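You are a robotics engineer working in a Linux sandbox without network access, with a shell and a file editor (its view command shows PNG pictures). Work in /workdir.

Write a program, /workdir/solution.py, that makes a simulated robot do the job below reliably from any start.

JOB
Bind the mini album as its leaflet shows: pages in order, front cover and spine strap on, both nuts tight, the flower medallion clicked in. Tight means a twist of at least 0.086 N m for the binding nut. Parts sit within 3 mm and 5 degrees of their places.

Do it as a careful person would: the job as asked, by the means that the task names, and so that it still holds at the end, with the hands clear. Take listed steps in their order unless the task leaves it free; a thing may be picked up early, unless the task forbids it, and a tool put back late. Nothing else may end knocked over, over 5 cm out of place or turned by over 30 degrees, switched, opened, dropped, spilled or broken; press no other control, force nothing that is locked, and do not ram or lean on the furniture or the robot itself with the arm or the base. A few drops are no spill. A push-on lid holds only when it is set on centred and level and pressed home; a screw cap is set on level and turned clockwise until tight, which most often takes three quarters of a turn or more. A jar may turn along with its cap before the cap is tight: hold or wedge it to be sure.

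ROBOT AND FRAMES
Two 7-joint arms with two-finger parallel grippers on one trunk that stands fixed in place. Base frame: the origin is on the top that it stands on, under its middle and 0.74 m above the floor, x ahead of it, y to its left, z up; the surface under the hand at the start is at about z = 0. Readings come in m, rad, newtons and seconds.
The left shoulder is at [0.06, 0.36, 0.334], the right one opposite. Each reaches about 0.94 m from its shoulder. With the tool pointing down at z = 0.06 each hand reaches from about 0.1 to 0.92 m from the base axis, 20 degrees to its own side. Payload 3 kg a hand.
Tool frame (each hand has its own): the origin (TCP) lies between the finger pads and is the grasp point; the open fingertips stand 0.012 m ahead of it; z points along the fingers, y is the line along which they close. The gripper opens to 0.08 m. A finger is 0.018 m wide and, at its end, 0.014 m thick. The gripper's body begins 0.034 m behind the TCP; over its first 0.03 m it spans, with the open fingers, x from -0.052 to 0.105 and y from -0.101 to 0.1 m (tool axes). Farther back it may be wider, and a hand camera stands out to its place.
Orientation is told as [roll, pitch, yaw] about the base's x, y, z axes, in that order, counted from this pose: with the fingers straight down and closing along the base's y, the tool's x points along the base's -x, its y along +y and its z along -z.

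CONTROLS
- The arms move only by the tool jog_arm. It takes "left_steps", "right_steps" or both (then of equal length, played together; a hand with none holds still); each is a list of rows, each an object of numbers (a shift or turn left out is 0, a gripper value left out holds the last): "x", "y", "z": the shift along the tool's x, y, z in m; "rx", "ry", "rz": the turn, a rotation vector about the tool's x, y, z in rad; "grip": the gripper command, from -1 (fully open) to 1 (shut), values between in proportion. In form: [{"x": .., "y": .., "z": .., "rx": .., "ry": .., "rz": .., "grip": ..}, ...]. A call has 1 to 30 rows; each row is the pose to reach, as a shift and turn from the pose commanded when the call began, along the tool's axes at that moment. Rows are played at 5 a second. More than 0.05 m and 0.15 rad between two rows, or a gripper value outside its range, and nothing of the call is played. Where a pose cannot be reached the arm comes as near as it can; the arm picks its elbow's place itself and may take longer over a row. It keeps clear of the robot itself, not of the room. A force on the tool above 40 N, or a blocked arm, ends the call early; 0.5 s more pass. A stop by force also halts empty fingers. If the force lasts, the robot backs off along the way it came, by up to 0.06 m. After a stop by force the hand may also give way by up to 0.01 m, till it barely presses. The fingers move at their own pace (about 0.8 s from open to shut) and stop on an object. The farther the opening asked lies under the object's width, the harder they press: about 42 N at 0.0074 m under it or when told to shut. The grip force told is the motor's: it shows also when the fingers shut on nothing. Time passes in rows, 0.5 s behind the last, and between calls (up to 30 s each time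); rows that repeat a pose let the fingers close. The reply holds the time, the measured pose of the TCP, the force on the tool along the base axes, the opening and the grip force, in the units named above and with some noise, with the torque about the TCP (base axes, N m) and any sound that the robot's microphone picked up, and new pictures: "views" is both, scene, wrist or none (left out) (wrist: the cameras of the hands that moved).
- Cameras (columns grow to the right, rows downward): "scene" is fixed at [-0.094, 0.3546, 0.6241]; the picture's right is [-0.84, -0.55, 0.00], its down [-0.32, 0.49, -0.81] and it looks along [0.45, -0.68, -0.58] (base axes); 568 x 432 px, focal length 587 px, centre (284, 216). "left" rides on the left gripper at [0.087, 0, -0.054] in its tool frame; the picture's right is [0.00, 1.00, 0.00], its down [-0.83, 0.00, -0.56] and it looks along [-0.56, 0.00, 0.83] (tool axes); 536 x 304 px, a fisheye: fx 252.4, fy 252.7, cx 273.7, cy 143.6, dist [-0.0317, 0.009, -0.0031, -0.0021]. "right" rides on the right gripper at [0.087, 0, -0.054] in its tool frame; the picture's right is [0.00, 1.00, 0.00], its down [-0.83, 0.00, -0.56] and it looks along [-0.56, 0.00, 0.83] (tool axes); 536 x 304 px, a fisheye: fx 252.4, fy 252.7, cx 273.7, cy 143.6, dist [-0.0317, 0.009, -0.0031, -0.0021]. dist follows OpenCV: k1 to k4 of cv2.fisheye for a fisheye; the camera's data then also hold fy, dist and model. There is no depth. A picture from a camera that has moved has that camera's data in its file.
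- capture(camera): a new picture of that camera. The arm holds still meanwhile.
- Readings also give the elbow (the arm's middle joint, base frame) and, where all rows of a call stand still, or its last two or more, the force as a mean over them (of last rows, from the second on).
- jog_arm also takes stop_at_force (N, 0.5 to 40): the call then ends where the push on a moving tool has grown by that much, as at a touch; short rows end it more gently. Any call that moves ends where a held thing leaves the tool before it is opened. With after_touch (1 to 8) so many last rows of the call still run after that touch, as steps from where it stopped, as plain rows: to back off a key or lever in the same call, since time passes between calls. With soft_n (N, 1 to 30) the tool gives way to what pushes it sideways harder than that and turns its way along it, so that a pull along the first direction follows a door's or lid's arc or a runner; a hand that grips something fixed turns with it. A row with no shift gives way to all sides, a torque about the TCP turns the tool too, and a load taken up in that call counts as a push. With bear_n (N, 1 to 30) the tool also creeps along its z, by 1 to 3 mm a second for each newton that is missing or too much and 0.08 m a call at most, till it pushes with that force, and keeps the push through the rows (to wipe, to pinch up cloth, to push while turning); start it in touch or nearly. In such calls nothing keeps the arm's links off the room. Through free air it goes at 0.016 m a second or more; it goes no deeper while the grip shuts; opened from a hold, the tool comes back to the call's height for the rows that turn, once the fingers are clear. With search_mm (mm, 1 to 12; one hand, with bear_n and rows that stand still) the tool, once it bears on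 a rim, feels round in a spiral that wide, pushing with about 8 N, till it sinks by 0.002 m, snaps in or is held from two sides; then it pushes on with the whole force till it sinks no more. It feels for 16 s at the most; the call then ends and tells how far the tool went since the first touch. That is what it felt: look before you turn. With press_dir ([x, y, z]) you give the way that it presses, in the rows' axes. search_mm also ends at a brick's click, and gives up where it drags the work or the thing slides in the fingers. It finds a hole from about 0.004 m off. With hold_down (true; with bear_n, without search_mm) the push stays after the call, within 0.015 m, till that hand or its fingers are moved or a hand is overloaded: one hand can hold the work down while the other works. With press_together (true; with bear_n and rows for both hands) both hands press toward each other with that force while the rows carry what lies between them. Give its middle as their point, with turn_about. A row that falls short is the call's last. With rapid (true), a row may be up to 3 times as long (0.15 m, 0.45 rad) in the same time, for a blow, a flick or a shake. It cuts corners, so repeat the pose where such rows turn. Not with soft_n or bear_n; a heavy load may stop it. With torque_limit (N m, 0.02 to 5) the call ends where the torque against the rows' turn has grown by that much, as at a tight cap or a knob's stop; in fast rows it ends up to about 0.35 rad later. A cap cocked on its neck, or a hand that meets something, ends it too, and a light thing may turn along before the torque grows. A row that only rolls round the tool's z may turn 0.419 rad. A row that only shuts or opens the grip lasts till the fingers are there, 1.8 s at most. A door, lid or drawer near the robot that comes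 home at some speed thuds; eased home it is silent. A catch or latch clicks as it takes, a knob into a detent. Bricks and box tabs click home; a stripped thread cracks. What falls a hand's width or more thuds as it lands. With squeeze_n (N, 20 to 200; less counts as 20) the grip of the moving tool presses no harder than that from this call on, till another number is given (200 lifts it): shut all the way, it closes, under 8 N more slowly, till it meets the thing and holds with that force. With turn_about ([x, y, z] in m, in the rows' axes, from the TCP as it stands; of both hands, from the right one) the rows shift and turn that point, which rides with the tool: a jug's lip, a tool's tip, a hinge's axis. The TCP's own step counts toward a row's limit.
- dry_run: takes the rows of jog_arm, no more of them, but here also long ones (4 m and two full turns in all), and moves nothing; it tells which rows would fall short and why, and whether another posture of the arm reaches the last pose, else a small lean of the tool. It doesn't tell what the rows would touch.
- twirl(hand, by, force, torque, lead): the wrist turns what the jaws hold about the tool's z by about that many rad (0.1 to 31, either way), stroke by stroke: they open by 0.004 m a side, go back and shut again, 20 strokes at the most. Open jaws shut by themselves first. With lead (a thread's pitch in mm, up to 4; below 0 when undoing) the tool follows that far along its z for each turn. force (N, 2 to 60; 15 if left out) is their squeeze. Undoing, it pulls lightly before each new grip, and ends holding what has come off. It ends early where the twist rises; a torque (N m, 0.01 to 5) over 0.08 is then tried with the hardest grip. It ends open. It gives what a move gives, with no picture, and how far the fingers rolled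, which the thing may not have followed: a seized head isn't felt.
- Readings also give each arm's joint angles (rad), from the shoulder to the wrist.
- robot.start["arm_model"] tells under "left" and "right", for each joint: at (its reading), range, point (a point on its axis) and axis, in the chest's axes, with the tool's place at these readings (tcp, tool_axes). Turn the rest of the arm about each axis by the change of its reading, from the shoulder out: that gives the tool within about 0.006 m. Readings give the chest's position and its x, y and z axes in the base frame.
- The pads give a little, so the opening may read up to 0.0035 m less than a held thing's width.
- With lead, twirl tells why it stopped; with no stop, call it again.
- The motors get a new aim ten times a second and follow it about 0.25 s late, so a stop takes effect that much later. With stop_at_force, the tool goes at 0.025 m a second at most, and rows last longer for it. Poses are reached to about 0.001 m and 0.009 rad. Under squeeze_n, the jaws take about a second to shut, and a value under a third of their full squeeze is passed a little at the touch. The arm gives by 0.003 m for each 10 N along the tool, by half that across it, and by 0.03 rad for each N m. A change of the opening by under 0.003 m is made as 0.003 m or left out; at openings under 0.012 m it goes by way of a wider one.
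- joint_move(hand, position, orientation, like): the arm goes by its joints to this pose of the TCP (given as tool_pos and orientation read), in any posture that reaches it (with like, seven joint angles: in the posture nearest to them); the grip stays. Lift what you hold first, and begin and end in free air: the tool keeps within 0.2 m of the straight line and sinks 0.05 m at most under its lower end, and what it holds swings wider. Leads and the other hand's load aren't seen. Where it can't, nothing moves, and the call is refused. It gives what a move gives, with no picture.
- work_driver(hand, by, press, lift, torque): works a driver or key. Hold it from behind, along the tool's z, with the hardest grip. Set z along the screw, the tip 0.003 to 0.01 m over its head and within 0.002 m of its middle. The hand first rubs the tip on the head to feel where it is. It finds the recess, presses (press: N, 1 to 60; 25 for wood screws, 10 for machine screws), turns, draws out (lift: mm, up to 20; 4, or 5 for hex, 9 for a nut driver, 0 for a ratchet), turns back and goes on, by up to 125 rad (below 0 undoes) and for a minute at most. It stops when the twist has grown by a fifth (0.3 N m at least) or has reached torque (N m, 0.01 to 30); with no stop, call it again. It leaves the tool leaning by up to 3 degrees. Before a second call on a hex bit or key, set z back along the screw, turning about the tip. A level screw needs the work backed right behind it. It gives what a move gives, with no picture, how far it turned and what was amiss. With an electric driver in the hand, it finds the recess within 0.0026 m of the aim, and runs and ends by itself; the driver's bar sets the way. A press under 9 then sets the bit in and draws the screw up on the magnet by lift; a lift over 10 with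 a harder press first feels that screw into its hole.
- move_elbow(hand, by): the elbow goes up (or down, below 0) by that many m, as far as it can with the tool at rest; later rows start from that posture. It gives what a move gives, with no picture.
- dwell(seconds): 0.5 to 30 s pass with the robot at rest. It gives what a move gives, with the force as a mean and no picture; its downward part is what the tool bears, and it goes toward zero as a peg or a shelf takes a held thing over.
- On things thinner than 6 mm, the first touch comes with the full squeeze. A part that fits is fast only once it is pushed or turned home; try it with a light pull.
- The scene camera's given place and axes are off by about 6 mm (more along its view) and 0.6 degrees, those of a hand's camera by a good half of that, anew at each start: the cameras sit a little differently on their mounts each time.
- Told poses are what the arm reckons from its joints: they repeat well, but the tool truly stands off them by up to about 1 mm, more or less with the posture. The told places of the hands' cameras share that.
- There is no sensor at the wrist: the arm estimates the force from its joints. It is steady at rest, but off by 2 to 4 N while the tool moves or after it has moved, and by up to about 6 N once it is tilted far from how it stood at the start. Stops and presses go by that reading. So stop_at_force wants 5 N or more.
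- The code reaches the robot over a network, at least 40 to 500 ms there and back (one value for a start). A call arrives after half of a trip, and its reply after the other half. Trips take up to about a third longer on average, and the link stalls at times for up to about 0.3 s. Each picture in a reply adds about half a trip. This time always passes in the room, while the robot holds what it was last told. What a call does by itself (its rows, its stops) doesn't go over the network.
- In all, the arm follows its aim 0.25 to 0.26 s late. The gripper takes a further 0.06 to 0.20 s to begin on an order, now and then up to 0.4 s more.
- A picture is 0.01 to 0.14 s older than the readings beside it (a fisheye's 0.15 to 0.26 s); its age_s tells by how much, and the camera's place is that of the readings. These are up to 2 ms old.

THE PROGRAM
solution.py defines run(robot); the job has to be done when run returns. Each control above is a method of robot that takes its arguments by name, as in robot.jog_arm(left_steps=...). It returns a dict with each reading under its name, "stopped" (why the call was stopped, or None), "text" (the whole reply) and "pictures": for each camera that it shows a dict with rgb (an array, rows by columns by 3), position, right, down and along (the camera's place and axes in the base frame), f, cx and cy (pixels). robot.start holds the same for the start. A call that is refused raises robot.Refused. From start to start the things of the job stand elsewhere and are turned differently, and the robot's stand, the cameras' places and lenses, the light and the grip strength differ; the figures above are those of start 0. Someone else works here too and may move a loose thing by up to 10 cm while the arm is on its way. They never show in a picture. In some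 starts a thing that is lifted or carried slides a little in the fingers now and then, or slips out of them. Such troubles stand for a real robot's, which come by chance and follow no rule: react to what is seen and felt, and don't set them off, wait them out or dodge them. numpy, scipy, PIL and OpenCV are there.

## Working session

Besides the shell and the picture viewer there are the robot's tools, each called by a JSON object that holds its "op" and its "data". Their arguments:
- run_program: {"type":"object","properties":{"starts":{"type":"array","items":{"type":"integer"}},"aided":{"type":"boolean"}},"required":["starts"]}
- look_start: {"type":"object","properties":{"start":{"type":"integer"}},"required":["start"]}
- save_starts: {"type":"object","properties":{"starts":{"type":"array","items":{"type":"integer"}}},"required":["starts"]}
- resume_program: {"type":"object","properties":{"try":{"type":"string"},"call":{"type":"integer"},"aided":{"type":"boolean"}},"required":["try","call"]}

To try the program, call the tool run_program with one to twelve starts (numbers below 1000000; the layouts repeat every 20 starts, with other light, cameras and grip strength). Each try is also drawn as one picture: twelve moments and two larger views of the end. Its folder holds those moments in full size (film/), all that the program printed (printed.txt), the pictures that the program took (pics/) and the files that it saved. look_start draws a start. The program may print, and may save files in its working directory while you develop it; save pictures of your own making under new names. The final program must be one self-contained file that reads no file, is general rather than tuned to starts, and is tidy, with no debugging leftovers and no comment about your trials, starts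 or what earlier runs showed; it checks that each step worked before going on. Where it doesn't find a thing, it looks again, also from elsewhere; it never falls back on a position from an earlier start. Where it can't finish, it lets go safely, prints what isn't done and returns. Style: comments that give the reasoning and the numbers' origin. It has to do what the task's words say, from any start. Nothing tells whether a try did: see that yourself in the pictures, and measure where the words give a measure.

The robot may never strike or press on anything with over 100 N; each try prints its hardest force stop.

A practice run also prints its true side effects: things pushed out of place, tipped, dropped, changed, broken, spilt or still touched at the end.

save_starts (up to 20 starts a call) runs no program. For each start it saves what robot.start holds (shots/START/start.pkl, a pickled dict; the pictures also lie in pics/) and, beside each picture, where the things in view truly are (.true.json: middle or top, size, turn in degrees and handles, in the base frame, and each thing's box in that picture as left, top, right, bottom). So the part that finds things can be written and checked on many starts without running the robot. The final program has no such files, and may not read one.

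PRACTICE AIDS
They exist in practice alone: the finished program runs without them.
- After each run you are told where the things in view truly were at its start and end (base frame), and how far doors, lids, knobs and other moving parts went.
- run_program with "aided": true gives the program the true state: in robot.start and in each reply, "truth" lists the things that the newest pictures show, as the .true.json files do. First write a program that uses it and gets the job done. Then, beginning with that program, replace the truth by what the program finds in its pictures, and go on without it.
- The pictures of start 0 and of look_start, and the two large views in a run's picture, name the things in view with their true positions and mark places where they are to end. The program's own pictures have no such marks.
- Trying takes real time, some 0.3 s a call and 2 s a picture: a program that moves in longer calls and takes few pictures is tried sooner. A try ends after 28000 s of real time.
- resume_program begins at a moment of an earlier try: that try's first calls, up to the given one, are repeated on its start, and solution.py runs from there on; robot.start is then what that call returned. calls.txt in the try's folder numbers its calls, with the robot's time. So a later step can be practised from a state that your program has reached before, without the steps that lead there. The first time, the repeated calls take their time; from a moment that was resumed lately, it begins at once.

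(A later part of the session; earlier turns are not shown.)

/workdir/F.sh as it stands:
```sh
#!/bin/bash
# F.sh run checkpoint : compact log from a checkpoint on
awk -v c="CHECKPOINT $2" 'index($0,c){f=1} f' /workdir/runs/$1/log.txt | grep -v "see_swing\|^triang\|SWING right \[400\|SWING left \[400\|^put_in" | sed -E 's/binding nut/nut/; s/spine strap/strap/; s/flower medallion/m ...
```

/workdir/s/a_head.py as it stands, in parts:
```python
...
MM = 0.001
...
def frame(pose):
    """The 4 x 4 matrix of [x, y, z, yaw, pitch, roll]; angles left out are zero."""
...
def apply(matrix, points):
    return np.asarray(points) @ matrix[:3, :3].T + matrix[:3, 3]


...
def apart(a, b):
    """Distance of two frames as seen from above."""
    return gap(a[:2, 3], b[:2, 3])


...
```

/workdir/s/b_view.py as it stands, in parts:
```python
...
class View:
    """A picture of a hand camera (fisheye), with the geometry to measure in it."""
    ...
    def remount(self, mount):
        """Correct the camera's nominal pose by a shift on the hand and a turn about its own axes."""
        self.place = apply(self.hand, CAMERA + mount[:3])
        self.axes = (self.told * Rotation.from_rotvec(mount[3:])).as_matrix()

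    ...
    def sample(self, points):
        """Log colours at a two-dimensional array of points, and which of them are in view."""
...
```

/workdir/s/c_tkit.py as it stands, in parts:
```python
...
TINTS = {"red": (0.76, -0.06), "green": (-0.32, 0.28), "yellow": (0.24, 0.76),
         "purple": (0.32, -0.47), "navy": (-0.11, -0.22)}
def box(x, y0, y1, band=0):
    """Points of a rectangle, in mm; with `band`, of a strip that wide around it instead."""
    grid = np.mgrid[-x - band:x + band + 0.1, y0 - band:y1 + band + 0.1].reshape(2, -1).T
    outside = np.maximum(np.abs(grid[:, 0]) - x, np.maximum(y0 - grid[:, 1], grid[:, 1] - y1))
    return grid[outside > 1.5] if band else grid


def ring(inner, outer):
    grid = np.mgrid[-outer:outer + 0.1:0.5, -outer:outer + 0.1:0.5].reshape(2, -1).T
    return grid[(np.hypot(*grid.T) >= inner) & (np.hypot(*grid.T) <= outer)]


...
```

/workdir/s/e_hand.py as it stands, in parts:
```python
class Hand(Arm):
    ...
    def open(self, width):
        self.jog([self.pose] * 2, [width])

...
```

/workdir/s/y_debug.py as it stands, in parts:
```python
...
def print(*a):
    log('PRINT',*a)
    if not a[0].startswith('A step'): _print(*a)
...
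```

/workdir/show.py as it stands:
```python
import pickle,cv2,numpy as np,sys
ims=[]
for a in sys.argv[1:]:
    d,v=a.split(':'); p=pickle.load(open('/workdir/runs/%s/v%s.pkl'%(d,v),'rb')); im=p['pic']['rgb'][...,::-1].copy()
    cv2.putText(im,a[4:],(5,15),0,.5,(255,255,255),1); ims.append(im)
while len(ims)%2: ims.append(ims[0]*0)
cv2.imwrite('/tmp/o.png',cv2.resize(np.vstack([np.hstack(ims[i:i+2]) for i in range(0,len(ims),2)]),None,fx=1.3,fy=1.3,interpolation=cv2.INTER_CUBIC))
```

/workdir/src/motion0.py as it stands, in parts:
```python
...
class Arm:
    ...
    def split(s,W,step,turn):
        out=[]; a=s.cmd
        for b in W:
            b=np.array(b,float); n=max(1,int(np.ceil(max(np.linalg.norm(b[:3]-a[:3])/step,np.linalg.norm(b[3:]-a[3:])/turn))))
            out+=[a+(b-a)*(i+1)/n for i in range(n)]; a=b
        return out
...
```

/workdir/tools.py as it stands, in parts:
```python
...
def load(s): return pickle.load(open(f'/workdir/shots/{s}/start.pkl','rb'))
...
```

```bash
cd /workdir && ./F.sh 047_start119 front 190 | head -75
```

```text
CHECKPOINT front 463.7
  SWING right [170.1,123.4,170,-351.2,0,0] q3 0.042
  v055 t475 right [169.8,122.9,72.2,-349,0,2] q3 0.04 o0.0222
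sight strap [169.8,123.4,18,2790.1,-0,-0]
  v056 t479 right [187.5,170,71.9,-349,0,2] q3 0.04 o0.0222
sight strap [169.8,123.4,18,2788,-0,0]
close_in strap ('right',[3141.6,0],[169.9,123.3,17.8,2789.4,-0,0],T[170,124,21],-349,0,[16,25]))
shut [169.9,123.4,31.6,-347,0,-2] 0.0069 24.9 [1.3,-0.8,2.9]
  v057 t490 right [169.9,123.4,31.6,-347,0,-2] q3 0.03 o0.0069
see_load strap held [0.1,0.1,-14.4,0,0,2] at [170,123.5,17.2,-347,0,-0] share 1.00 T[170,124,21],-349,0,[16,25])
  JOG False row 6 (right: the held thing left the tool; the comma [163.1,14,65,171.5,0,0] [164.3,25.8,65.1,65,0,5] [0.7,0.1,2] []
PRINT : the strap has slipped out of the fingers
  v058 t500 right [178.5,-78.1,64.7,0,3,-1] q3 0.11 o0.0221
see_album [159.1,-78.3,172.7] share 0.81 T[159,-79,12],175,0,[0,24])
  SWING left [164.4,26,170,65,0,0] q3 0.045
  v059 t511 left [164.2,26.4,64.8,66,0,0] q3 0.05 o0.0219
sight strap False
  v060 t516 left [161.3,75.7,64.8,66,0,0] q3 0.05 o0.0219
sight strap False
  v061 t522 left [167.7,-23.4,64.5,66,0,0] q3 0.07 o0.0219
sight strap False
  v062 t527 left [164.6,25.8,115,66,0,0] q3 0.09 o0.0219
sight strap [169,49.8,2,-165.2,-0,0]
  v063 t531 left [168.8,49.7,65.2,-162,0,0] q3 0.05 o0.0219
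sight strap False
  v064 t537 left [160.4,0.3,64.6,-162,0,0] q3 0.07 o0.0219
sight strap False
  v065 t542 left [168.9,49.5,114.7,-162,0,0] q3 -0.02 o0.0219
sight strap [168.3,47.7,2,-161.6,-0,-0]
close_in strap False
  v066 t547 left [328,-134.7,71.6,-77,0,-2] q3 -0.04 o0.0219
sight strap False
  v067 t553 left [331.4,-84.2,71.8,-77,0,-2] q3 -0.05 o0.0219
sight strap False
  v068 t558 left [323.8,-183.9,71.4,-77,-2,-2] q3 -0.05 o0.0219
sight strap False
  v069 t563 left [327.4,-134.7,121.9,-77,0,-2] q3 -0.07 o0.0219
sight strap False
close_in strap False
  SWING right [184.8,116.3,170,-398.7,0,0] q3 -0.002
  v070 t577 right [184.5,116.5,71.9,-398,-2,2] q3 0.01 o0.0221
sight strap False
  v071 t582 right [204.3,162.4,72,-398,-2,2] q3 0.01 o0.0221
sight strap False
  v072 t587 right [165.7,69.9,71.8,-398,-2,2] q3 0.01 o0.0221
sight strap [169.3,45.7,2,2998.8,0,0]
  SWING left [169.3,45.7,170,-142.8,0,0] q3 0.045
  v073 t600 left [168.9,46.3,65.3,-139,-2,2] q3 0.06 o0.0219
sight strap False
  v074 t605 left [162.2,-3.8,64.8,-139,-2,2] q3 0.07 o0.0219
sight strap False
  v075 t610 left [169.1,45.9,115.1,-139,-2,2] q3 0.08 o0.0219
sight strap [168.2,48,2,2983.8,0,-0]
close_in strap False
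  v076 t615 left [155.3,-57.6,70.9,171,0,3] q3 0.07 o0.0219
sight strap [153.2,-57.5,17.3,160.1,0,0]
  v077 t619 left [147.1,-8.7,70.7,171,0,3] q3 0.07 o0.0219
sight strap [152.8,-56.8,17.3,161.2,0,-0]
close_in strap ('left',[0,0],[153.2,-57.5,17.3,160.1,0,0],T[166,49,13],-157,0,[8,17]))
CHECKPOINT strap 620.8
  v078 t626 left [122.6,-170.1,66.2,-787,-251,2] q3 -0.04 o0.0299
sight nut [121.7,-170.7,20,-0,-0,-0]
  v079 t629 left [158.2,-135.2,66.1,-787,-250,2] q3 -0.10 o0.0299
sight nut [122,-170.5,20,-0,-0,-0]
close_in nut ('left',[-785.4,-250],[122.2,-171.2,19.5,0,-0,-0],T[123,-171,14],3072,0,[8,20]))
shut [121.9,-170.9,25.5,-784,-243,-4] 0.015 18.9 [0.3,0.3,-1.2]
  v080 t640 left [121.9,-170.8,25.5,-784,-243,-4] q3 -0.10 o0.015
see_load nut held [-0.9,0.3,-5.8,1,243,4.1] at [122.5,-170.9,19.7,-784,-0,-0] share 1.00 T[123,-171,14],3089,0,[8,20])
  JOG False row 7 (left: the held thing left the tool; the comman [171.9,-93.7,65,-874.5,0,0] [171.8,-93.6,64.9,-871,-2,-1] [0.4,0.3,-0.9] []
PRINT : the nut has slipped out of the fingers
  v081 t652 left [178.7,-77.9,65.3,-2,2,2] q3 0.15 o0.0301
see_album [158.7,-78.4,169.5] share 0.75 T[159,-79,12],175,0,[0,24])
  v082 t656 left [171.8,-92.6,65.1,-86,2,3] q3 0.16 o0.0301
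sight nut [118.5,-220.6,20,-870.3,-0,-0]
  v083 t662 left [118.1,-220.4,66.4,-1395,-251,2] q3 0.26 o0.0301
```

```bash
cd /workdir && python show.py 047_start119:059 047_start119:063 047_start119:065 047_start119:076 047_start119:077 047_start119:073
```

```text
(no output)
```

View /tmp/o.png

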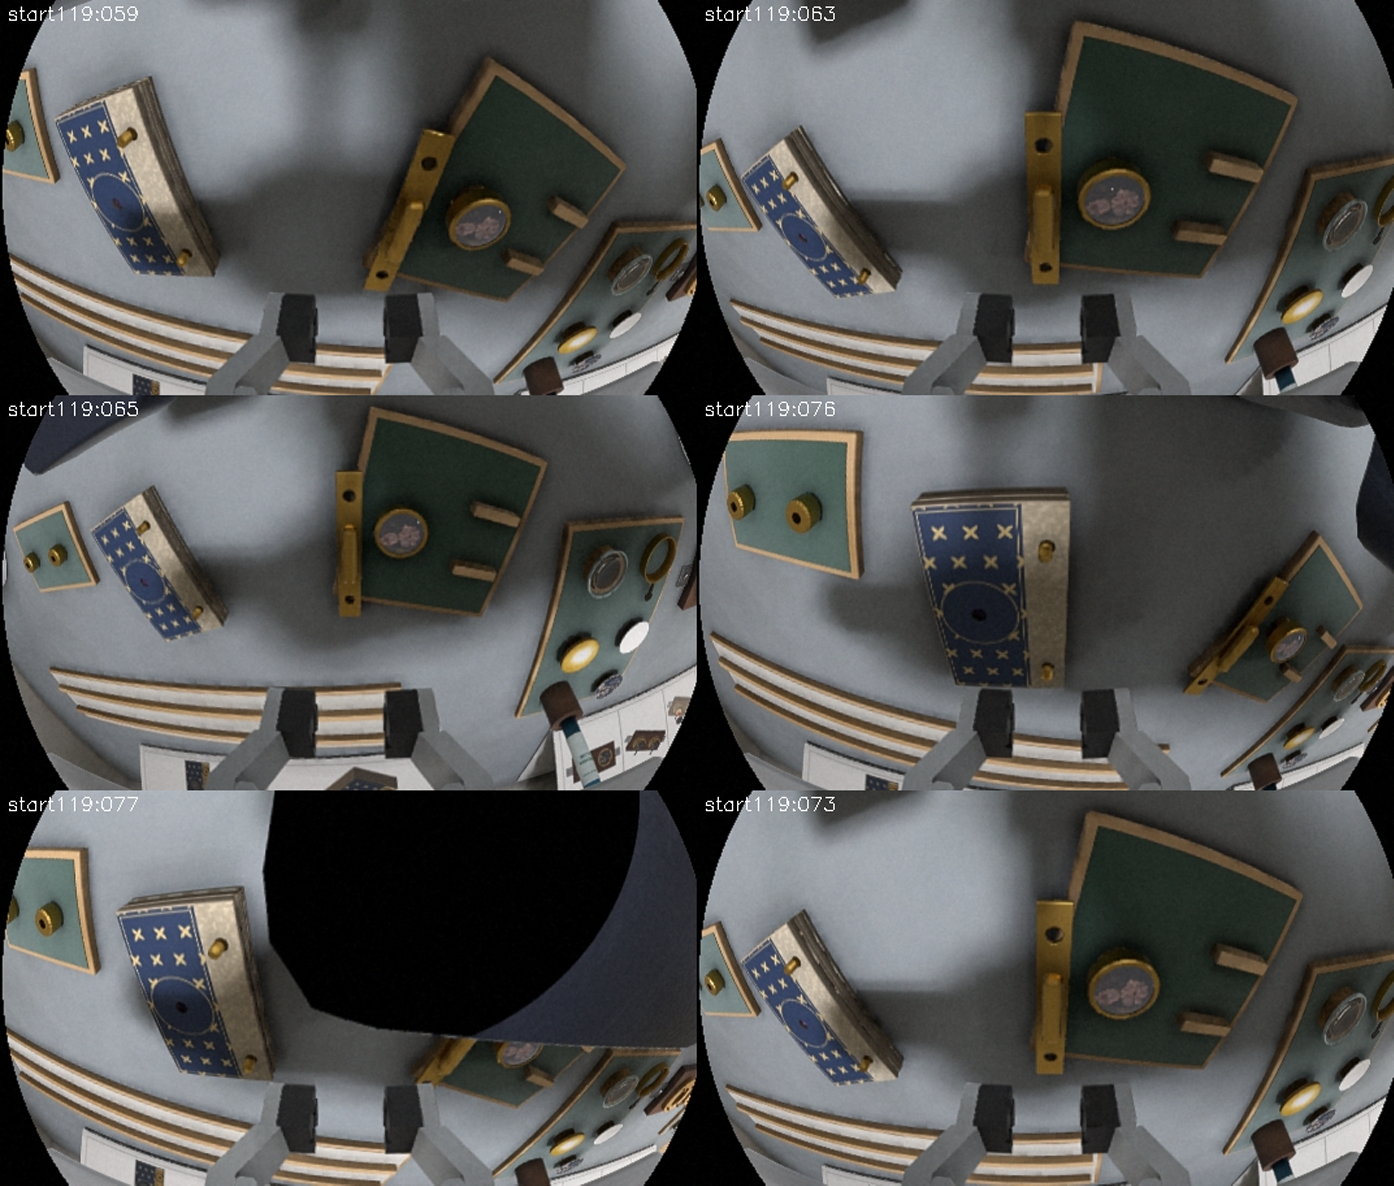

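```bash
cd /workdir && ./F.sh 047_start119 nut2 230 | head -50; echo; ./F.sh 047_start111 green 190 | head -50
```

```text
CHECKPOINT nut2 1501.5
  SWING right [279.2,217.4,170,-11.7,0,0] q3 0.033
  v227 t1513 right [279.2,217.2,72,-14,-225,51] q3 -0.13 o0.04
sight medal [276.3,221.6,23.6,1.9,194.4,11.1]
  v228 t1516 right [278.7,167.4,72,-14,-225,51] q3 -0.17 o0.04
sight medal [276.1,220,23.6,1.9,177,-3.3]
close_in medal ('right',[0,-250],[280.1,221.5,20.1,1.4,159.6,-13],T[153,77,20],-349,0,[13,27]))
shut [282,222,29.7,13,-89,-12] 0.0246 18.4 [-0.1,-3.1,4]
  v229 t1531 right [282,222,29.7,13,-89,-12] q3 -0.01 o0.0246
see_load medal held [-2.8,-0.4,-9.4,0.1,248.7,0.5] at [280.1,221.5,20.1,10.1,159.7,-11.6] share 0.00 T[153,77,20],-349,0,[13,27])
PRINT : the medal has slipped out of the fingers
  v230 t1540 right [174.8,-61.2,65.5,0,-2,0] q3 0.08 o0.0402
see_album [156.2,-60.5,71.3] share 0.75 T[157,-61,12],70,0,[0,24])
  v231 t1545 right [280.1,221.5,65.2,269,-251,0] q3 -0.05 o0.0402
sight medal [287.1,211.5,10.6,12.2,4.7,368.1]
  v232 t1548 right [293.5,173.1,64.9,269,-251,0] q3 -0.09 o0.0402
sight medal [272.8,207.4,23.6,98.9,182,457.8]
  SWING left [322.3,176.4,170,-715.4,0,0] q3 0.014
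  JOG False row 5 (left: the force on the tool passed its limit a [278,207.4,65.1,-715.4,359.3,241.7] [286.1,202.7,82.5,-710,293,213] [0.8,-0.5,3.5] []
PRINT : the left hand stopped on its way (stopped in row 5 (left: the force on the tool passed its limit at 79 N (the readings are from after the stop); the commanded pose is now the measured one)
  v233 t1562 left [175.3,-60.5,65.8,-2,14,-2] q3 0.31 o0.0398
see_album [156.3,-60.2,70.1] share 0.72 T[157,-61,12],70,0,[0,24])
  NOTCLEAR left [176.2,-60.5,71.9,0,0,0] [155.2,75.9,71.9,-1818.1,-224.4,-66.6]
  v234 t1571 left [154.6,75.8,72.7,-1815,-229,-77] q3 -0.10 o0.0398
sight medal [152.6,76.3,23.6,-0.6,-0.8,10.7]
  v235 t1574 left [203.4,63.8,72.6,-1815,-229,-77] q3 -0.18 o0.0398
sight medal [152.6,76.4,23.6,-0.8,-12.5,12.9]
  v236 t1582 left [151.4,75.9,72.5,1569,-248,11] q3 -0.07 o0.0398
sight medal [152.3,76.8,23.5,-0.5,-10.3,-18]
  v237 t1585 left [102.3,76.2,73.2,1569,-248,11] q3 0.02 o0.0398
sight medal [153,76.9,23.5,-0.7,5.6,-11.3]
close_in medal ('left',[1570.8,-250],[152.5,76.2,24.1,-0.7,0,-0],T[153,77,20],-349,0,[13,27]))
shut [152.6,76.1,32.3,1571,-253,0] 0.0246 19 [-0.1,-0.5,-0.6]
  v238 t1597 left [152.6,76.1,32.3,1571,-253,0] q3 -0.06 o0.0246
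see_load medal held [-2.3,0.1,-7.6,0,253,-0] at [152.5,75.8,24.3,1571,0,-0] share 0.72 T[153,77,20],-349,0,[13,27])
  v239 t1603 left [154.3,-40.1,65.8,1641,3,10] q3 0.01 o0.0246
see_album [155.7,-60.1,71.7] share 0.84 T[157,-61,12],70,0,[0,24])
see_load medal held [-2.3,0.1,-7.6,0,253,-0] at [154.3,-42.4,58.2,1643.6,256,10.3] share 0.72 T[155,-43,54],-279,15,[43,64])
  v240 t1608 left [155.1,-68,51.7,1642,-249,9] q3 -0.03 o0.0246
see_load medal held [-2.2,0.1,-7.5,0,253,-0] at [155,-68.3,43.9,1644.3,4,8.7] share 0.66 T[156,-68,39],-279,1,[32,46])
  v241 t1614 left [157,-68,33,1648,-255,0] q3 -0.03 o0.0246
see_load medal held [-2.3,0.1,-8,0,253,-0] at [156.9,-68.3,24.7,1648,-2,-0] share 0.72 T[157,-67,21],-279,1,[14,28])
  v242 t1630 left [156.4,-68.4,72,75,5,-3] q3 -0.80 o0.0397
sight medal [156.8,-67.6,24.6,1648,-1.5,26.6]
  ELBOW left q3 -0.319
  v243 t1634 left [152.7,-19.2,72.2,75,10,2] q3 -0.33 o0.0397
sight medal [157.3,-67.9,24.6,1647.9,-10.6,11.8]
close_in medal ('left',[-1570.8,0],[156.9,-67.7,24.8,1647.7,-0,0],T[157,-68,21],-279,0,[15,28]))
  JOG False row 21 (left: [158.1,-67.5,22.6,69.1,-14,2] [156.4,-71,38.3,71,2,-3] [0.5,-0.2,6.6] ['heard: snap']
CHECKPOINT medallion 1648.6

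CHECKPOINT green 257.6
  v028 t261 left [357.9,-181.9,65.5,-25,0,0] q3 0.07 o0.0724
sight yellow page [361.9,-181.1,19,-23.9,2.9,-4.9]
close_in yellow page ('left',[0,0],[361.9,-181.1,19,-23.9,0,0],T[362,-181,17],-17,0,[16,19]))
shut [357.5,-181.3,25.8,-18,0,0] 0.0571 17.4 [-0.6,1.1,1.4]
  v029 t273 left [357.5,-181.3,25.8,-18,0,-2] q3 0.06 o0.0571
see_load yellow page held [4.9,0.3,-7.2,2.8,1.1,0.3] at [362.4,-181.1,18.6,-15.2,1.1,-1.7] share 0.93 T[362,-181,17],-17,0,[16,19])
  v030 t280 left [244.2,4.2,65.1,-449,-2,3] q3 0.16 o0.0571
see_album [187.4,-67.5,-447.9] share 0.80 T[187,-68,12],-436,0,[0,24])
see_load yellow page held [4.7,0.1,-7.1,-0.1,3,-1.9] at [248.5,2.3,58,-449,1,1.1] share 0.97 T[249,2,57],-454,0,[55,58])
  v031 t285 left [182.6,-65.8,49.8,-449,-2,3] q3 0.16 o0.0571
see_load yellow page held [4.7,0.1,-7.2,0.9,2.8,1.5] at [186.9,-67.8,42.6,-448.1,0.8,4.5] share 0.97 T[187,-68,41],-454,0,[40,43])
  v032 t292 left [182.9,-65.4,28.9,-448,-2,3] q3 0.13 o0.0571
see_load yellow page held [5.1,-0,-7.4,0.3,-0.2,2.6] at [187.5,-67.6,21.5,-447.7,-2.2,5.6] share 0.97 T[187,-67,20],-454,0,[19,22])
  v033 t301 left [183,-65.2,21.5,-450,2,-5] q3 0.13 o0.0571
see_load yellow page held [4.7,0.2,-7,-0.4,2.4,1.1] at [187.3,-67.1,14.5,-450.4,4.4,-3.9] share 0.93 T[187,-67,13],-454,0,[11,14])
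  v034 t309 left [183.3,-65.2,65.4,-450,2,-5] q3 0.20 o0.0721
sight yellow page [187.7,-67.6,7.5,-447.4,-5.1,-7.8]
close_in yellow page ('left',[0,0],[187.7,-67.6,7.5,-447.4,0,0],T[187,-68,4],-454,0,[3,6]))
PRINT : the yellow page lies beside its place
  v035 t313 left [207.3,-67.8,65.2,0,0,0] q3 0.11 o0.0721
  SWING right [207.7,-67.6,170,0,0,0] q3 0.014
  v036 t324 right [207.7,-67.4,64.9,2,0,0] q3 0.03 o0.0799
  SWING left [220,-120,190,-2700,200,0] q3 0.035
  v037 t335 left [220,-119.7,189.8,-2702,199,0] q3 0.04 o0.0799
see_album [270.7,24.1,-251.6] share 0.57 T[187,-68,12],-454,0,[0,24])
  SWING left [184.1,-65.8,170,-447.4,0,0] q3 0.058
  v038 t343 left [184.1,-65.8,64.9,-447,0,2] q3 0.06 o0.072
sight yellow page [187.3,-67.5,7.8,-448.2,-0.8,-1.8]
close_in yellow page ('left',[0,0],[187.3,-67.5,7.8,-448.2,0,0],T[187,-67,7],-454,0,[6,8]))
shut [183.6,-65.5,14.3,-455,5,-5] 0.0575 17.8 [1,-0.3,0.3]
  v039 t355 left [183.6,-65.6,14.3,-455,4,-5] q3 0.04 o0.0575
see_load yellow page held [4.3,-0,-6.3,3.5,-2.9,2.6] at [187.4,-67.6,8,-451.5,1.1,-2.4] share 0.93 T[187,-67,4],-454,0,[3,6])
  v040 t361 left [243.7,4.7,64.7,-449,0,2] q3 0.04 o0.0575
PRINT : the album is not where it was
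  v041 t374 left [207.5,-67.6,64.9,4,0,2] q3 -0.04 o0.0715
  SWING right [207.3,-67.5,170,0,0,0] q3 0.023
  v042 t386 right [206.9,-67.4,65.4,2,0,0] q3 0.04 o0.0799
  SWING left [220,-120,190,-2700,200,0] q3 0.061
  v043 t397 left [219.7,-120.2,189.4,-2702,197,3] q3 0.06 o0.0797
see_album [270.9,23.6,-249.5] share 0.62 T[187,-67,12],-454,0,[0,24])
  SWING left [183.5,-65.6,170,-450.5,0,0] q3 0.086
  v044 t405 left [183.8,-65.7,65.2,-452,0,2] q3 0.03 o0.0736
sight yellow page [187.1,-67.3,7.7,-449.7,-0.4,-2.2]
close_in yellow page ('left',[0,0],[187.1,-67.3,7.7,-449.7,0,0],T[187,-67,4],-454,0,[3,6]))
shut [183.4,-65.9,14.2,-452,0,2] 0.0575 18.1 [-0.4,0.4,1.5]
  v045 t417 left [183.4,-65.9,14.2,-452,0,2] q3 0.02 o0.0575
see_load yellow page held [4,0.1,-6.2,3.2,0.1,-1.8] at [187.1,-67.5,8,-448.8,0.1,0.2] share 1.00 T[187,-67,4],-454,0,[3,6])
  v046 t422 left [244.3,4.9,65.4,-452,0,2] q3 0.01 o0.0575
PRINT : the album is not where it was
```

```bash
cd /workdir && ./F.sh 047_start111 red 190 | sed -n 1,26p; python show.py 047_start111:024 047_start111:025 047_start111:027 047_start119:227 047_start119:228 047_start119:232
```

```text
CHECKPOINT red 183.5
  v019 t187 left [363.8,83.7,65.1,-27,-4,-12] q3 0.02 o0.0721
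sight green page [368.3,83,18.2,-23,-3.1,-2.9]
close_in green page ('left',[0,0],[368.3,83,18.2,-23,0,0],T[368,83,17],-17,0,[16,19]))
shut [364.6,83.3,25.1,-23,0,-6] 0.0571 17.5 [-1.3,0.1,1.4]
  v020 t199 left [364.6,83.3,25.1,-23,0,-6] q3 0.01 o0.0571
see_load green page held [3.2,0.2,-7,-2.2,-2.2,4.3] at [367.8,83.3,18.1,-25.2,-2.2,-1.7] share 0.95 T[367,83,17],-17,0,[16,19])
  JOG False row 6 (left: the held thing left the tool; the comman [243.4,5.7,65,-444.8,0,0] [247.8,8.4,65,-415,2,0] [-0.7,-0.5,-0.2] []
PRINT : the green page has slipped out of the fingers
  v021 t209 left [206.6,-67.2,65.4,-3,-2,4] q3 0.08 o0.072
see_album [186.7,-66.9,-446.4] share 0.93 T[187,-67,12],-436,0,[0,24])
  v022 t213 left [246.9,8.5,65,-419,-3,0] q3 0.14 o0.072
sight green page [187.8,-67.8,5.2,-446.4,-1.1,-2.4]
  v023 t217 left [184,-66.1,65.4,-445,0,0] q3 0.18 o0.072
sight green page [187.8,-67.7,5.4,-447.1,-0.4,-1.3]
close_in green page ('left',[0,0],[187.8,-67.7,5.4,-447.1,0,0],T[186,-67,4],-454,0,[3,6]))
shut [184.1,-66.1,12.3,-456,0,0] 0.0574 17.9 [-0.2,-0.3,2.6]
  v024 t229 left [184.2,-66.1,12.3,-454,0,0] q3 0.10 o0.0574
see_load green page held [3.7,0.1,-6.5,2.4,3.2,-1.3] at [187.5,-67.6,5.8,-451.6,3.2,-1.3] share 0.75 T[186,-67,4],-454,0,[3,6])
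  v025 t236 left [245.1,4.4,65.6,-447,2,-3] q3 0.16 o0.0574
PRINT : the album is not where it was
  v026 t252 left [208,-67.4,64.9,-2,3,-2] q3 0.10 o0.0724
see_album [186.6,-67.3,-445.6] share 0.88 T[187,-68,12],-436,0,[0,24])
  v027 t256 left [184.5,-65.9,65.8,-445,0,0] q3 0.18 o0.0724
sight green page [187.5,-68.3,5.9,-444.9,3.1,0]
close_in green page ('left',[0,0],[187.5,-68.3,5.9,-444.9,0,0],T[186,-67,4],-436,0,[3,6]))
```

View /tmp/o.png

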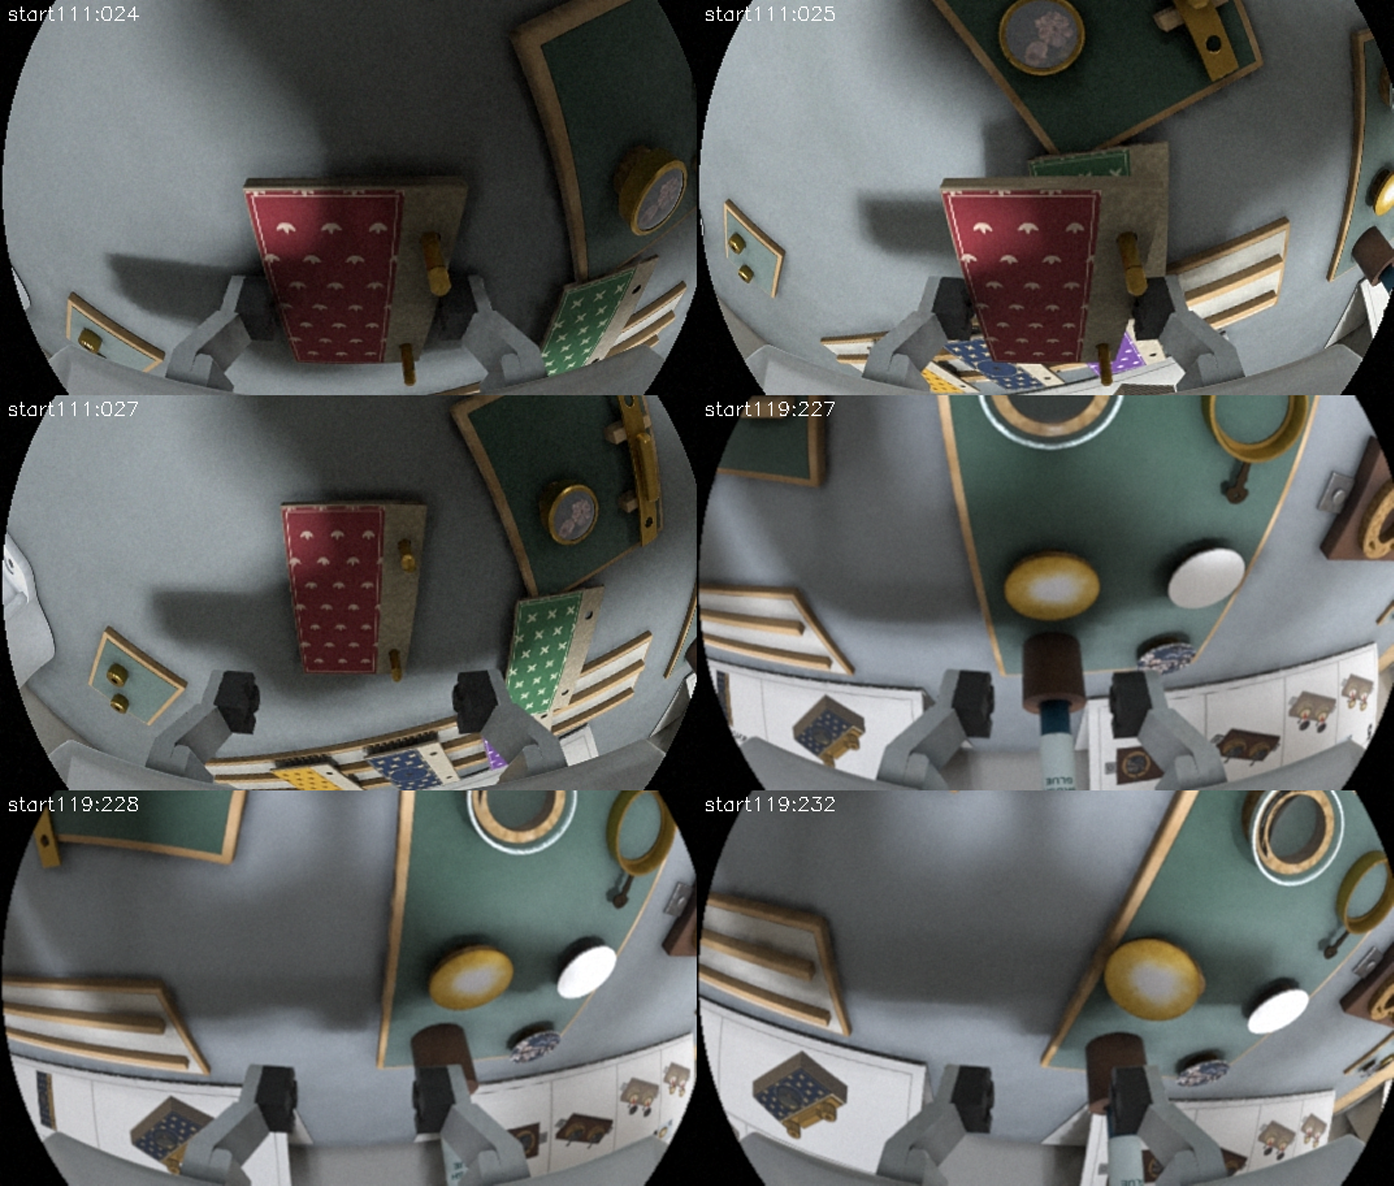

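```bash
cd /workdir
for r in $(ls runs | cut -c1-3 | sort -u); do n=$(ls runs/${r}_*/v*.pkl 2>/dev/null | wc -l); [ $n -gt 0 ] && echo -n "$r:$n "; done; echo; du -sh runs; df -h /workdir | tail -1; cat dev.py | head -40; python - <<'X'
import pickle
p=pickle.load(open('/workdir/runs/047_start119/v063.pkl','rb'))
print(p.keys())
for t in p['truth']: print(t)
X
```

```text
024:18 025:14 026:28 027:1 028:220 029:9 030:5 032:35 033:72 034:2 035:115 038:1885 040:210 043:85 044:338 045:2233 047:1094 
5.0G	runs
/dev/vda        252G  6.7G   75G   9% /
from tools import *
import os,re
for f in sorted(glob.glob('/workdir/s/[a-g]_*.py')): exec(open(f).read())
RUNS=sorted(glob.glob('/workdir/runs/015_*')+glob.glob('/workdir/runs/02[01]_*'))
NAMES=['green','purple','navy','yellow','red']
def TT(d):
    T=json.load(open(d+'/T.json')); o={}
    P=sorted(T['album page']+T['album front cover'],key=lambda t:-t['centre'][1])
    def f(t,z): return frame([t['centre'][0],t['centre'][1],z,np.radians(t['yaw']+90)])
    for n,t in zip(NAMES,P): o[n]=[f(t,.019 if n=='navy' else .0184)]
    o['back']=[f(T['album back cover'][0],.0027)]
    o['nut']=[f(t,.020) for t in T.get('binding nut',[])]
    o['strap']=[f(T['spine strap'][0],.018)]
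    o['medallion']=[f(t,t['centre'][2]+.007) for t in T['flower medallion'][:1]]
    return o
def views(d,pat='.*'):
    for f in sorted(glob.glob(d+'/*.pkl')):
        n=os.path.basename(f)[:-4]
        if re.fullmatch(pat,n): yield n,pk(d,n)
def rgb8(sh): return np.clip(np.exp(sh)-12,0,255).astype(np.uint8)

def V(p,m=np.zeros(6)): return View(p['pic'],p.get('meas',p.get('cmd')),m)
np.set_printoptions(precision=2,suppress=True,linewidth=170)
def PV(d,n):
    p=pk(d,n); return V(p,p['mount'])
def run_dir(n,s=''): return sorted(glob.glob('/workdir/runs/%03d_*%s'%(n,s)))[0]
dict_keys(['pic', 'truth', 'cmd', 'side', 'meas', 'mount', 'held', 'load'])
{'name': 'album back cover', 'centre': [0.159, -0.079, 0.012], 'size': [0.058, 0.1, 0.024], 'yaw': -80.0, 'tilt': 0, 'foot_top_z': [0.0, 0.024]}
{'name': 'album page', 'centre': [0.16, -0.079, 0.004], 'size': [0.058, 0.1, 0.002], 'yaw': -80.0, 'tilt': 0, 'foot_top_z': [0.003, 0.005]}
{'name': 'album page', 'centre': [0.159, -0.078, 0.007], 'size': [0.058, 0.1, 0.002], 'yaw': -80.0, 'tilt': 0, 'foot_top_z': [0.005, 0.008]}
{'name': 'album page', 'centre': [0.159, -0.078, 0.009], 'size': [0.058, 0.1, 0.002], 'yaw': -80.0, 'tilt': 0, 'foot_top_z': [0.008, 0.01]}
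{'name': 'album page', 'centre': [0.159, -0.079, 0.012], 'size': [0.058, 0.1, 0.002], 'yaw': -80.0, 'tilt': 0, 'foot_top_z': [0.01, 0.013]}
{'name': 'album front cover', 'centre': [0.159, -0.078, 0.014], 'size': [0.058, 0.1, 0.003], 'yaw': -80.0, 'tilt': 0, 'foot_top_z': [0.013, 0.016]}
{'name': 'spine strap', 'centre': [0.166, 0.049, 0.013], 'size': [0.013, 0.09, 0.009], 'yaw': -99.0, 'tilt': 0, 'foot_top_z': [0.008, 0.017]}
{'name': 'binding nut', 'centre': [0.123, -0.171, 0.014], 'size': [0.016, 0.016, 0.012], 'yaw': 86.0, 'tilt': 0, 'foot_top_z': [0.008, 0.02]}
{'name': 'binding nut', 'centre': [0.119, -0.221, 0.014], 'size': [0.016, 0.016, 0.012], 'yaw': 86.0, 'tilt': 0, 'foot_top_z': [0.008, 0.02]}
{'name': 'flower medallion', 'centre': [0.153, 0.077, 0.02], 'size': [0.026, 0.026, 0.013], 'yaw': -110.0, 'tilt': 0, 'foot_top_z': [0.013, 0.027]}
{'name': 'trim board', 'centre': [0.161, 0.099, 0.008], 'size': [0.1, 0.11, 0.016], 'yaw': -110.0, 'tilt': 0, 'foot_top_z': [0.0, 0.016]}
{'name': 'glass cabochon', 'centre': [0.2, 0.22, 0.018], 'size': [0.038, 0.038, 0.007], 'yaw': -90.0, 'tilt': 0, 'foot_top_z': [0.014, 0.021]}
{'name': 'inked core', 'centre': [0.28, 0.22, 0.02], 'size': [0.038, 0.038, 0.003], 'yaw': -90.0, 'tilt': 0, 'foot_top_z': [0.018, 0.021]}
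{'name': 'right layer board', 'centre': [0.275, 0.255, 0.022], 'size': [0.14, 0.215, 0.044], 'yaw': -90.0, 'tilt': 0, 'foot_top_z': [0.0, 0.044]}
{'name': 'brush glue', 'centre': [0.345, 0.22, 0.068], 'size': [0.016, 0.016, 0.108], 'yaw': -90.0, 'tilt': 0, 'foot_top_z': [0.014, 0.122]}
{'name': 'brass bezel', 'centre': [0.21, 0.29, 0.012], 'size': [0.043, 0.062, 0.008], 'yaw': -90.0, 'tilt': 0, 'foot_top_z': [0.008, 0.016]}
```

```bash
cd /workdir && cat > ds.py <<'X'
from dev import *
import pickle,random
def load(f):
    p=pickle.load(open(f,'rb')); v=View(p['pic'],p['meas'],p['mount']); return p,v
def files(*runs): return sorted(f for r in runs for f in glob.glob('/workdir/runs/%s_*/v*.pkl'%r))
def short(f): return f.split('/runs/')[1].replace('/v',':')[:-4]
def tposes(p,name,top=None):
    o=[]
    for t in p['truth'] or []:
        if t['name']==name:
            z={'spine strap':t['centre'][2]-.0025,'flower medallion':t['centre'][2]+.004,'binding nut':t['centre'][2]+.006}.get(name,t['centre'][2]+.0012)
            o.append((frame([*t['centre'][:2],z,np.radians(t['yaw']+90)]),t['tilt']))
    return o
def tint(view,pose,pts):
    sh,seen=view.sample(apply(pose,np.c_[pts*MM,np.zeros(len(pts))])[None]); 
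    if seen.mean()<.95: return None
    return np.r_[np.median(-np.diff(sh[0]),axis=0),np.median(sh[0].mean(1))]
X
cat > t40.py <<'X'
from ds import *
F=files('038','045','047'); random.seed(1); random.shuffle(F)
R={}
for f in F[:1500]:
    p,v=load(f)
    if not p['truth'] or not p['mount'].any() or p['load']: continue
    alb=tposes(p,'album back cover')
    pages=tposes(p,'album page')+tposes(p,'album front cover')
    for pose,tl in pages:
        if tl>2 or np.linalg.norm(pose[:3,3]-v.place)>.2: continue
        if any(apart(pose,o)<.05 and o[2,3]>pose[2,3] for o,_ in pages): continue
        if p['meas'][2]<.06: continue
        t=tint(v,pose,box(46,-25,8))
        if t is None: continue
        n=min(TINTS,key=lambda n:np.linalg.norm(t[:2]-TINTS[n])); R.setdefault(n,[]).append((*t,np.linalg.norm(t[:2]-TINTS[n])/np.hypot(*TINTS[n]),short(f)))
    if p['meas'][2]<.06: continue
    st=tposes(p,'spine strap')
    for pose,tl in st:
        if tl<3 and np.linalg.norm(pose[:3,3]-v.place)<.2:
            t=tint(v,pose,box(43,-5,5))
            if t is not None: R.setdefault('strap'+('A' if alb and apart(alb[0][0],pose)<.03 else ''),[]).append((*t,0,short(f)))
    for pose,tl in tposes(p,'album front cover'):
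        if alb and apart(alb[0][0],pose)<.005 and not any(apart(s,pose)<.04 for s,_ in st) and np.linalg.norm(pose[:3,3]-v.place)<.2:
            t=tint(v,pose@frame([0,.021,.002]),box(43,-5,5))
            if t is not None: R.setdefault('spine',[]).append((*t,0,short(f)))
    for name in ('flower medallion','inked core'):
      for pose,tl in tposes(p,name):
        if tl<3 and np.linalg.norm(pose[:3,3]-v.place)<.2:
            ts=[tint(v,pose,ring(*r)) for r in ((0,7),(11,13),(15,18))]
            if all(t is not None for t in ts): R.setdefault(name,[]).append((ts[0][0],ts[0][1],ts[0][2]-ts[1][2],ts[2][1],short(f)))
for n,l in R.items():
    a=np.array([x[:4] for x in l]); print(n,len(l)); print(np.percentile(a,[0,2,10,50,90,98,100],axis=0).T)
    k=3 if n in TINTS else 1
    print([l[i][4] for i in np.argsort(a[:,k])[[0,1,-2,-1]]])
X
time python t40.py
```

```text
yellow 44
[[0.21 0.21 0.24 0.27 0.29 0.29 0.29]
 [0.62 0.64 0.71 0.74 0.76 0.77 0.77]
 [4.08 4.09 4.14 4.39 4.83 4.91 4.96]
 [0.01 0.02 0.03 0.06 0.07 0.15 0.17]]
['038_start15:012', '045_start100:019', '045_start109:012', '038_start14:014']
navy 213
[[-0.14 -0.13 -0.1  -0.07 -0.03  0.    0.03]
 [-0.29 -0.27 -0.24 -0.17 -0.12 -0.05 -0.01]
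 [ 3.47  3.54  3.65  3.93  4.44  4.59  4.65]
 [ 0.05  0.05  0.08  0.25  0.53  0.81  1.  ]]
['045_start107:075', '038_start15:063', '038_start2:176', '038_start2:248']
strapA 182
[[0.24 0.24 0.25 0.27 0.29 0.3  0.31]
 [0.63 0.65 0.68 0.71 0.74 0.76 0.77]
 [3.61 3.65 3.8  4.09 4.36 4.52 4.63]
 [0.   0.   0.   0.   0.   0.   0.  ]]
['038_start15:172', '047_start109:179', '045_start117:120', '038_start6:126']
flower medallion 163
[[ 0.09  0.1   0.11  0.13  0.16  0.17  0.18]
 [-0.    0.01  0.01  0.03  0.04  0.05  0.05]
 [-0.04  0.05  0.17  0.33  0.42  0.56  0.68]
 [-0.01  0.03  0.06  0.13  0.16  0.18  0.18]]
['047_start119:236', '038_start19:119', '047_start100:067', '045_start108:284']
red 32
[[ 0.72  0.72  0.73  0.75  0.76  0.77  0.77]
 [-0.07 -0.07 -0.07 -0.05 -0.03 -0.02 -0.02]
 [ 3.77  3.77  3.79  3.91  4.03  4.17  4.18]
 [ 0.01  0.01  0.01  0.03  0.05  0.05  0.05]]
['045_start114:020', '045_start119:029', '038_start0:026', '038_start0:023']
spine 19
[[0.08 0.08 0.1  0.12 0.13 0.16 0.17]
 [0.12 0.12 0.13 0.2  0.22 0.26 0.29]
 [4.15 4.17 4.22 4.43 5.15 5.28 5.29]
 [0.   0.   0.   0.   0.   0.   0.  ]]
['047_start119:060', '038_start30:047', '045_start111:046', '047_start119:225']
green 12
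[[-0.33 -0.33 -0.32 -0.31 -0.29 -0.28 -0.28]
 [ 0.27  0.27  0.28  0.28  0.29  0.3   0.3 ]
 [ 3.82  3.83  3.9   4.14  4.24  4.27  4.27]
 [ 0.01  0.01  0.01  0.03  0.08  0.1   0.1 ]]
['038_start19:019', '038_start30:019', '038_start13:025', '045_start101:025']
strap 30
[[0.23 0.24 0.26 0.27 0.28 0.29 0.29]
 [0.65 0.65 0.68 0.7  0.74 0.76 0.76]
 [3.97 4.03 4.14 4.28 4.43 4.72 4.85]
 [0.   0.   0.   0.   0.   0.   0.  ]]
['038_start12:048', '045_start113:055', '045_start108:015', '045_start108:018']
purple 22
[[ 0.31  0.31  0.31  0.32  0.34  0.34  0.35]
 [-0.55 -0.55 -0.53 -0.47 -0.45 -0.44 -0.44]
 [ 4.    4.    4.01  4.24  4.86  4.92  4.93]
 [ 0.01  0.01  0.01  0.04  0.11  0.14  0.15]]
['038_start12:034', '045_start117:041', '038_start30:019', '045_start114:020']
inked core 3
[[ 0.03  0.03  0.03  0.04  0.05  0.05  0.05]
 [ 0.02  0.03  0.03  0.03  0.03  0.04  0.04]
 [-0.18 -0.16 -0.07  0.38  0.39  0.39  0.39]
 [ 0.01  0.04  0.14  0.64  0.68  0.68  0.69]]
['045_start103:019', '045_start114:264', '045_start114:264', '038_start30:019']
real	0m34.548s
user	0m31.061s
sys	0m2.091s
```

```bash
cd /workdir && cat > t41.py <<'X'
from ds import *
F=[f for f in files('038','045','047') if int(f[-7:-4])<13]; random.seed(1); random.shuffle(F)
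F2=files('038','045','047'); random.shuffle(F2)
R={}
for f in F[:330]+F2[:700]:
    p,v=load(f)
    if not p['truth'] or p['load'] or p['meas'][2]<.06: continue
    if not p['mount'].any():
        try: st=json.load(open(os.path.dirname(f)+'/cp_survey.json')); v.remount(np.array(st['hands'][p['side']=='right']['mount']))
        except Exception: continue
    far='far' if p['meas'][2]>.15 else ''
    for name,pts in (('spine strap',box(43,-5,5)),('binding nut',ring(3.5,7)),('flower medallion',ring(0,7)),('inked core',ring(0,7)),('album back cover',box(46,-25,15))):
        for pose,tl in tposes(p,name):
            if name[0]=='a':
                pose[2,3]=.0027
                if any(apart(pose,o)<.05 for o,_ in tposes(p,'album page')): continue
            if tl>3 or np.linalg.norm(pose[:3,3]-v.place)>(.33 if far else .2): continue
            t=tint(v,pose,pts)
            if t is not None: R.setdefault(name+far,[]).append((*t,short(f)))
    for name,pose in [(n,x) for n in ('album page','album front cover') for x,_ in tposes(p,n)]:
        if far and np.linalg.norm(pose[:3,3]-v.place)<.35 and int(f[-7:-4])<12:
            t=tint(v,pose,box(46,-25,8))
            if t is None: continue
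            n=min(TINTS,key=lambda n:np.linalg.norm(t[:2]-TINTS[n])); R.setdefault(n,[]).append((*t,short(f)))
for n,l in sorted(R.items()):
    a=np.array([x[:2] for x in l]); print(n,len(l),*np.percentile(a,[0,2,10,50,90,98,100],axis=0).T, [l[i][3] for i in np.argsort(a[:,1])[[0,1]]])
X
time python t41.py
```

```text
album back cover 19 [0.06 0.06 0.07 0.08 0.09 0.09 0.1 ] [0.06 0.07 0.11 0.14 0.18 0.18 0.18] ['045_start108:016', '045_start108:015']
album back coverfar 187 [-0.07 -0.02  0.02  0.07  0.1   0.1   0.11] [-0.07 -0.02  0.05  0.12  0.18  0.19  0.2 ] ['045_start113:005', '045_start113:008']
binding nut 144 [0.   0.02 0.22 0.25 0.27 0.27 0.27] [-0.01  0.02  0.47  0.66  0.71  0.73  0.75] ['038_start15:175', '038_start30:169']
binding nutfar 352 [-0.03  0.01  0.07  0.21  0.24  0.26  0.28] [0.01 0.05 0.3  0.56 0.62 0.69 0.73] ['038_start4:008', '038_start9:003']
flower medallion 85 [0.02 0.07 0.11 0.14 0.16 0.18 0.18] [-0.   -0.    0.01  0.03  0.04  0.05  0.05] ['045_start119:020', '047_start109:060']
flower medallionfar 202 [0.02 0.1  0.12 0.14 0.16 0.17 0.17] [-0.01  0.01  0.02  0.03  0.04  0.04  0.05] ['045_start101:010', '038_start13:007']
green 172 [-0.36 -0.35 -0.33 -0.3  -0.27 -0.24 -0.09] [0.18 0.22 0.24 0.29 0.31 0.32 0.33] ['045_start108:005', '047_start108:005']
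inked core 2 [0.04 0.04 0.04 0.04 0.04 0.04 0.04] [0.02 0.03 0.03 0.03 0.03 0.03 0.03] ['045_start103:019', '038_start12:048']
inked corefar 95 [-0.    0.01  0.03  0.05  0.07  0.08  0.08] [-0.03 -0.01  0.    0.05  0.07  0.08  0.08] ['038_start12:010', '038_start30:010']
navy 272 [-0.12 -0.11 -0.1  -0.06  0.01  0.05  0.07] [-0.25 -0.24 -0.22 -0.17 -0.01  0.06  0.07] ['047_start119:002', '047_start119:002']
purple 230 [0.19 0.27 0.3  0.32 0.34 0.35 0.35] [-0.58 -0.56 -0.53 -0.47 -0.43 -0.41 -0.24] ['045_start100:002', '047_start100:002']
red 147 [0.66 0.72 0.74 0.77 0.84 0.86 0.86] [-0.09 -0.09 -0.08 -0.04 -0.01  0.    0.01] ['038_start14:009', '045_start111:007']
spine strap 92 [0.23 0.24 0.25 0.27 0.29 0.3  0.31] [0.64 0.65 0.68 0.7  0.75 0.78 0.79] ['038_start15:175', '047_start109:060']
spine strapfar 147 [-0.07  0.    0.04  0.21  0.26  0.28  0.3 ] [-0.    0.06  0.2   0.61  0.68  0.73  0.75] ['045_start107:001', '045_start113:001']
yellow 206 [0.15 0.23 0.25 0.28 0.29 0.3  0.3 ] [0.58 0.61 0.7  0.76 0.79 0.8  0.81] ['038_start2:008', '038_start2:008']
real	0m24.832s
user	0m22.966s
sys	0m1.455s
```

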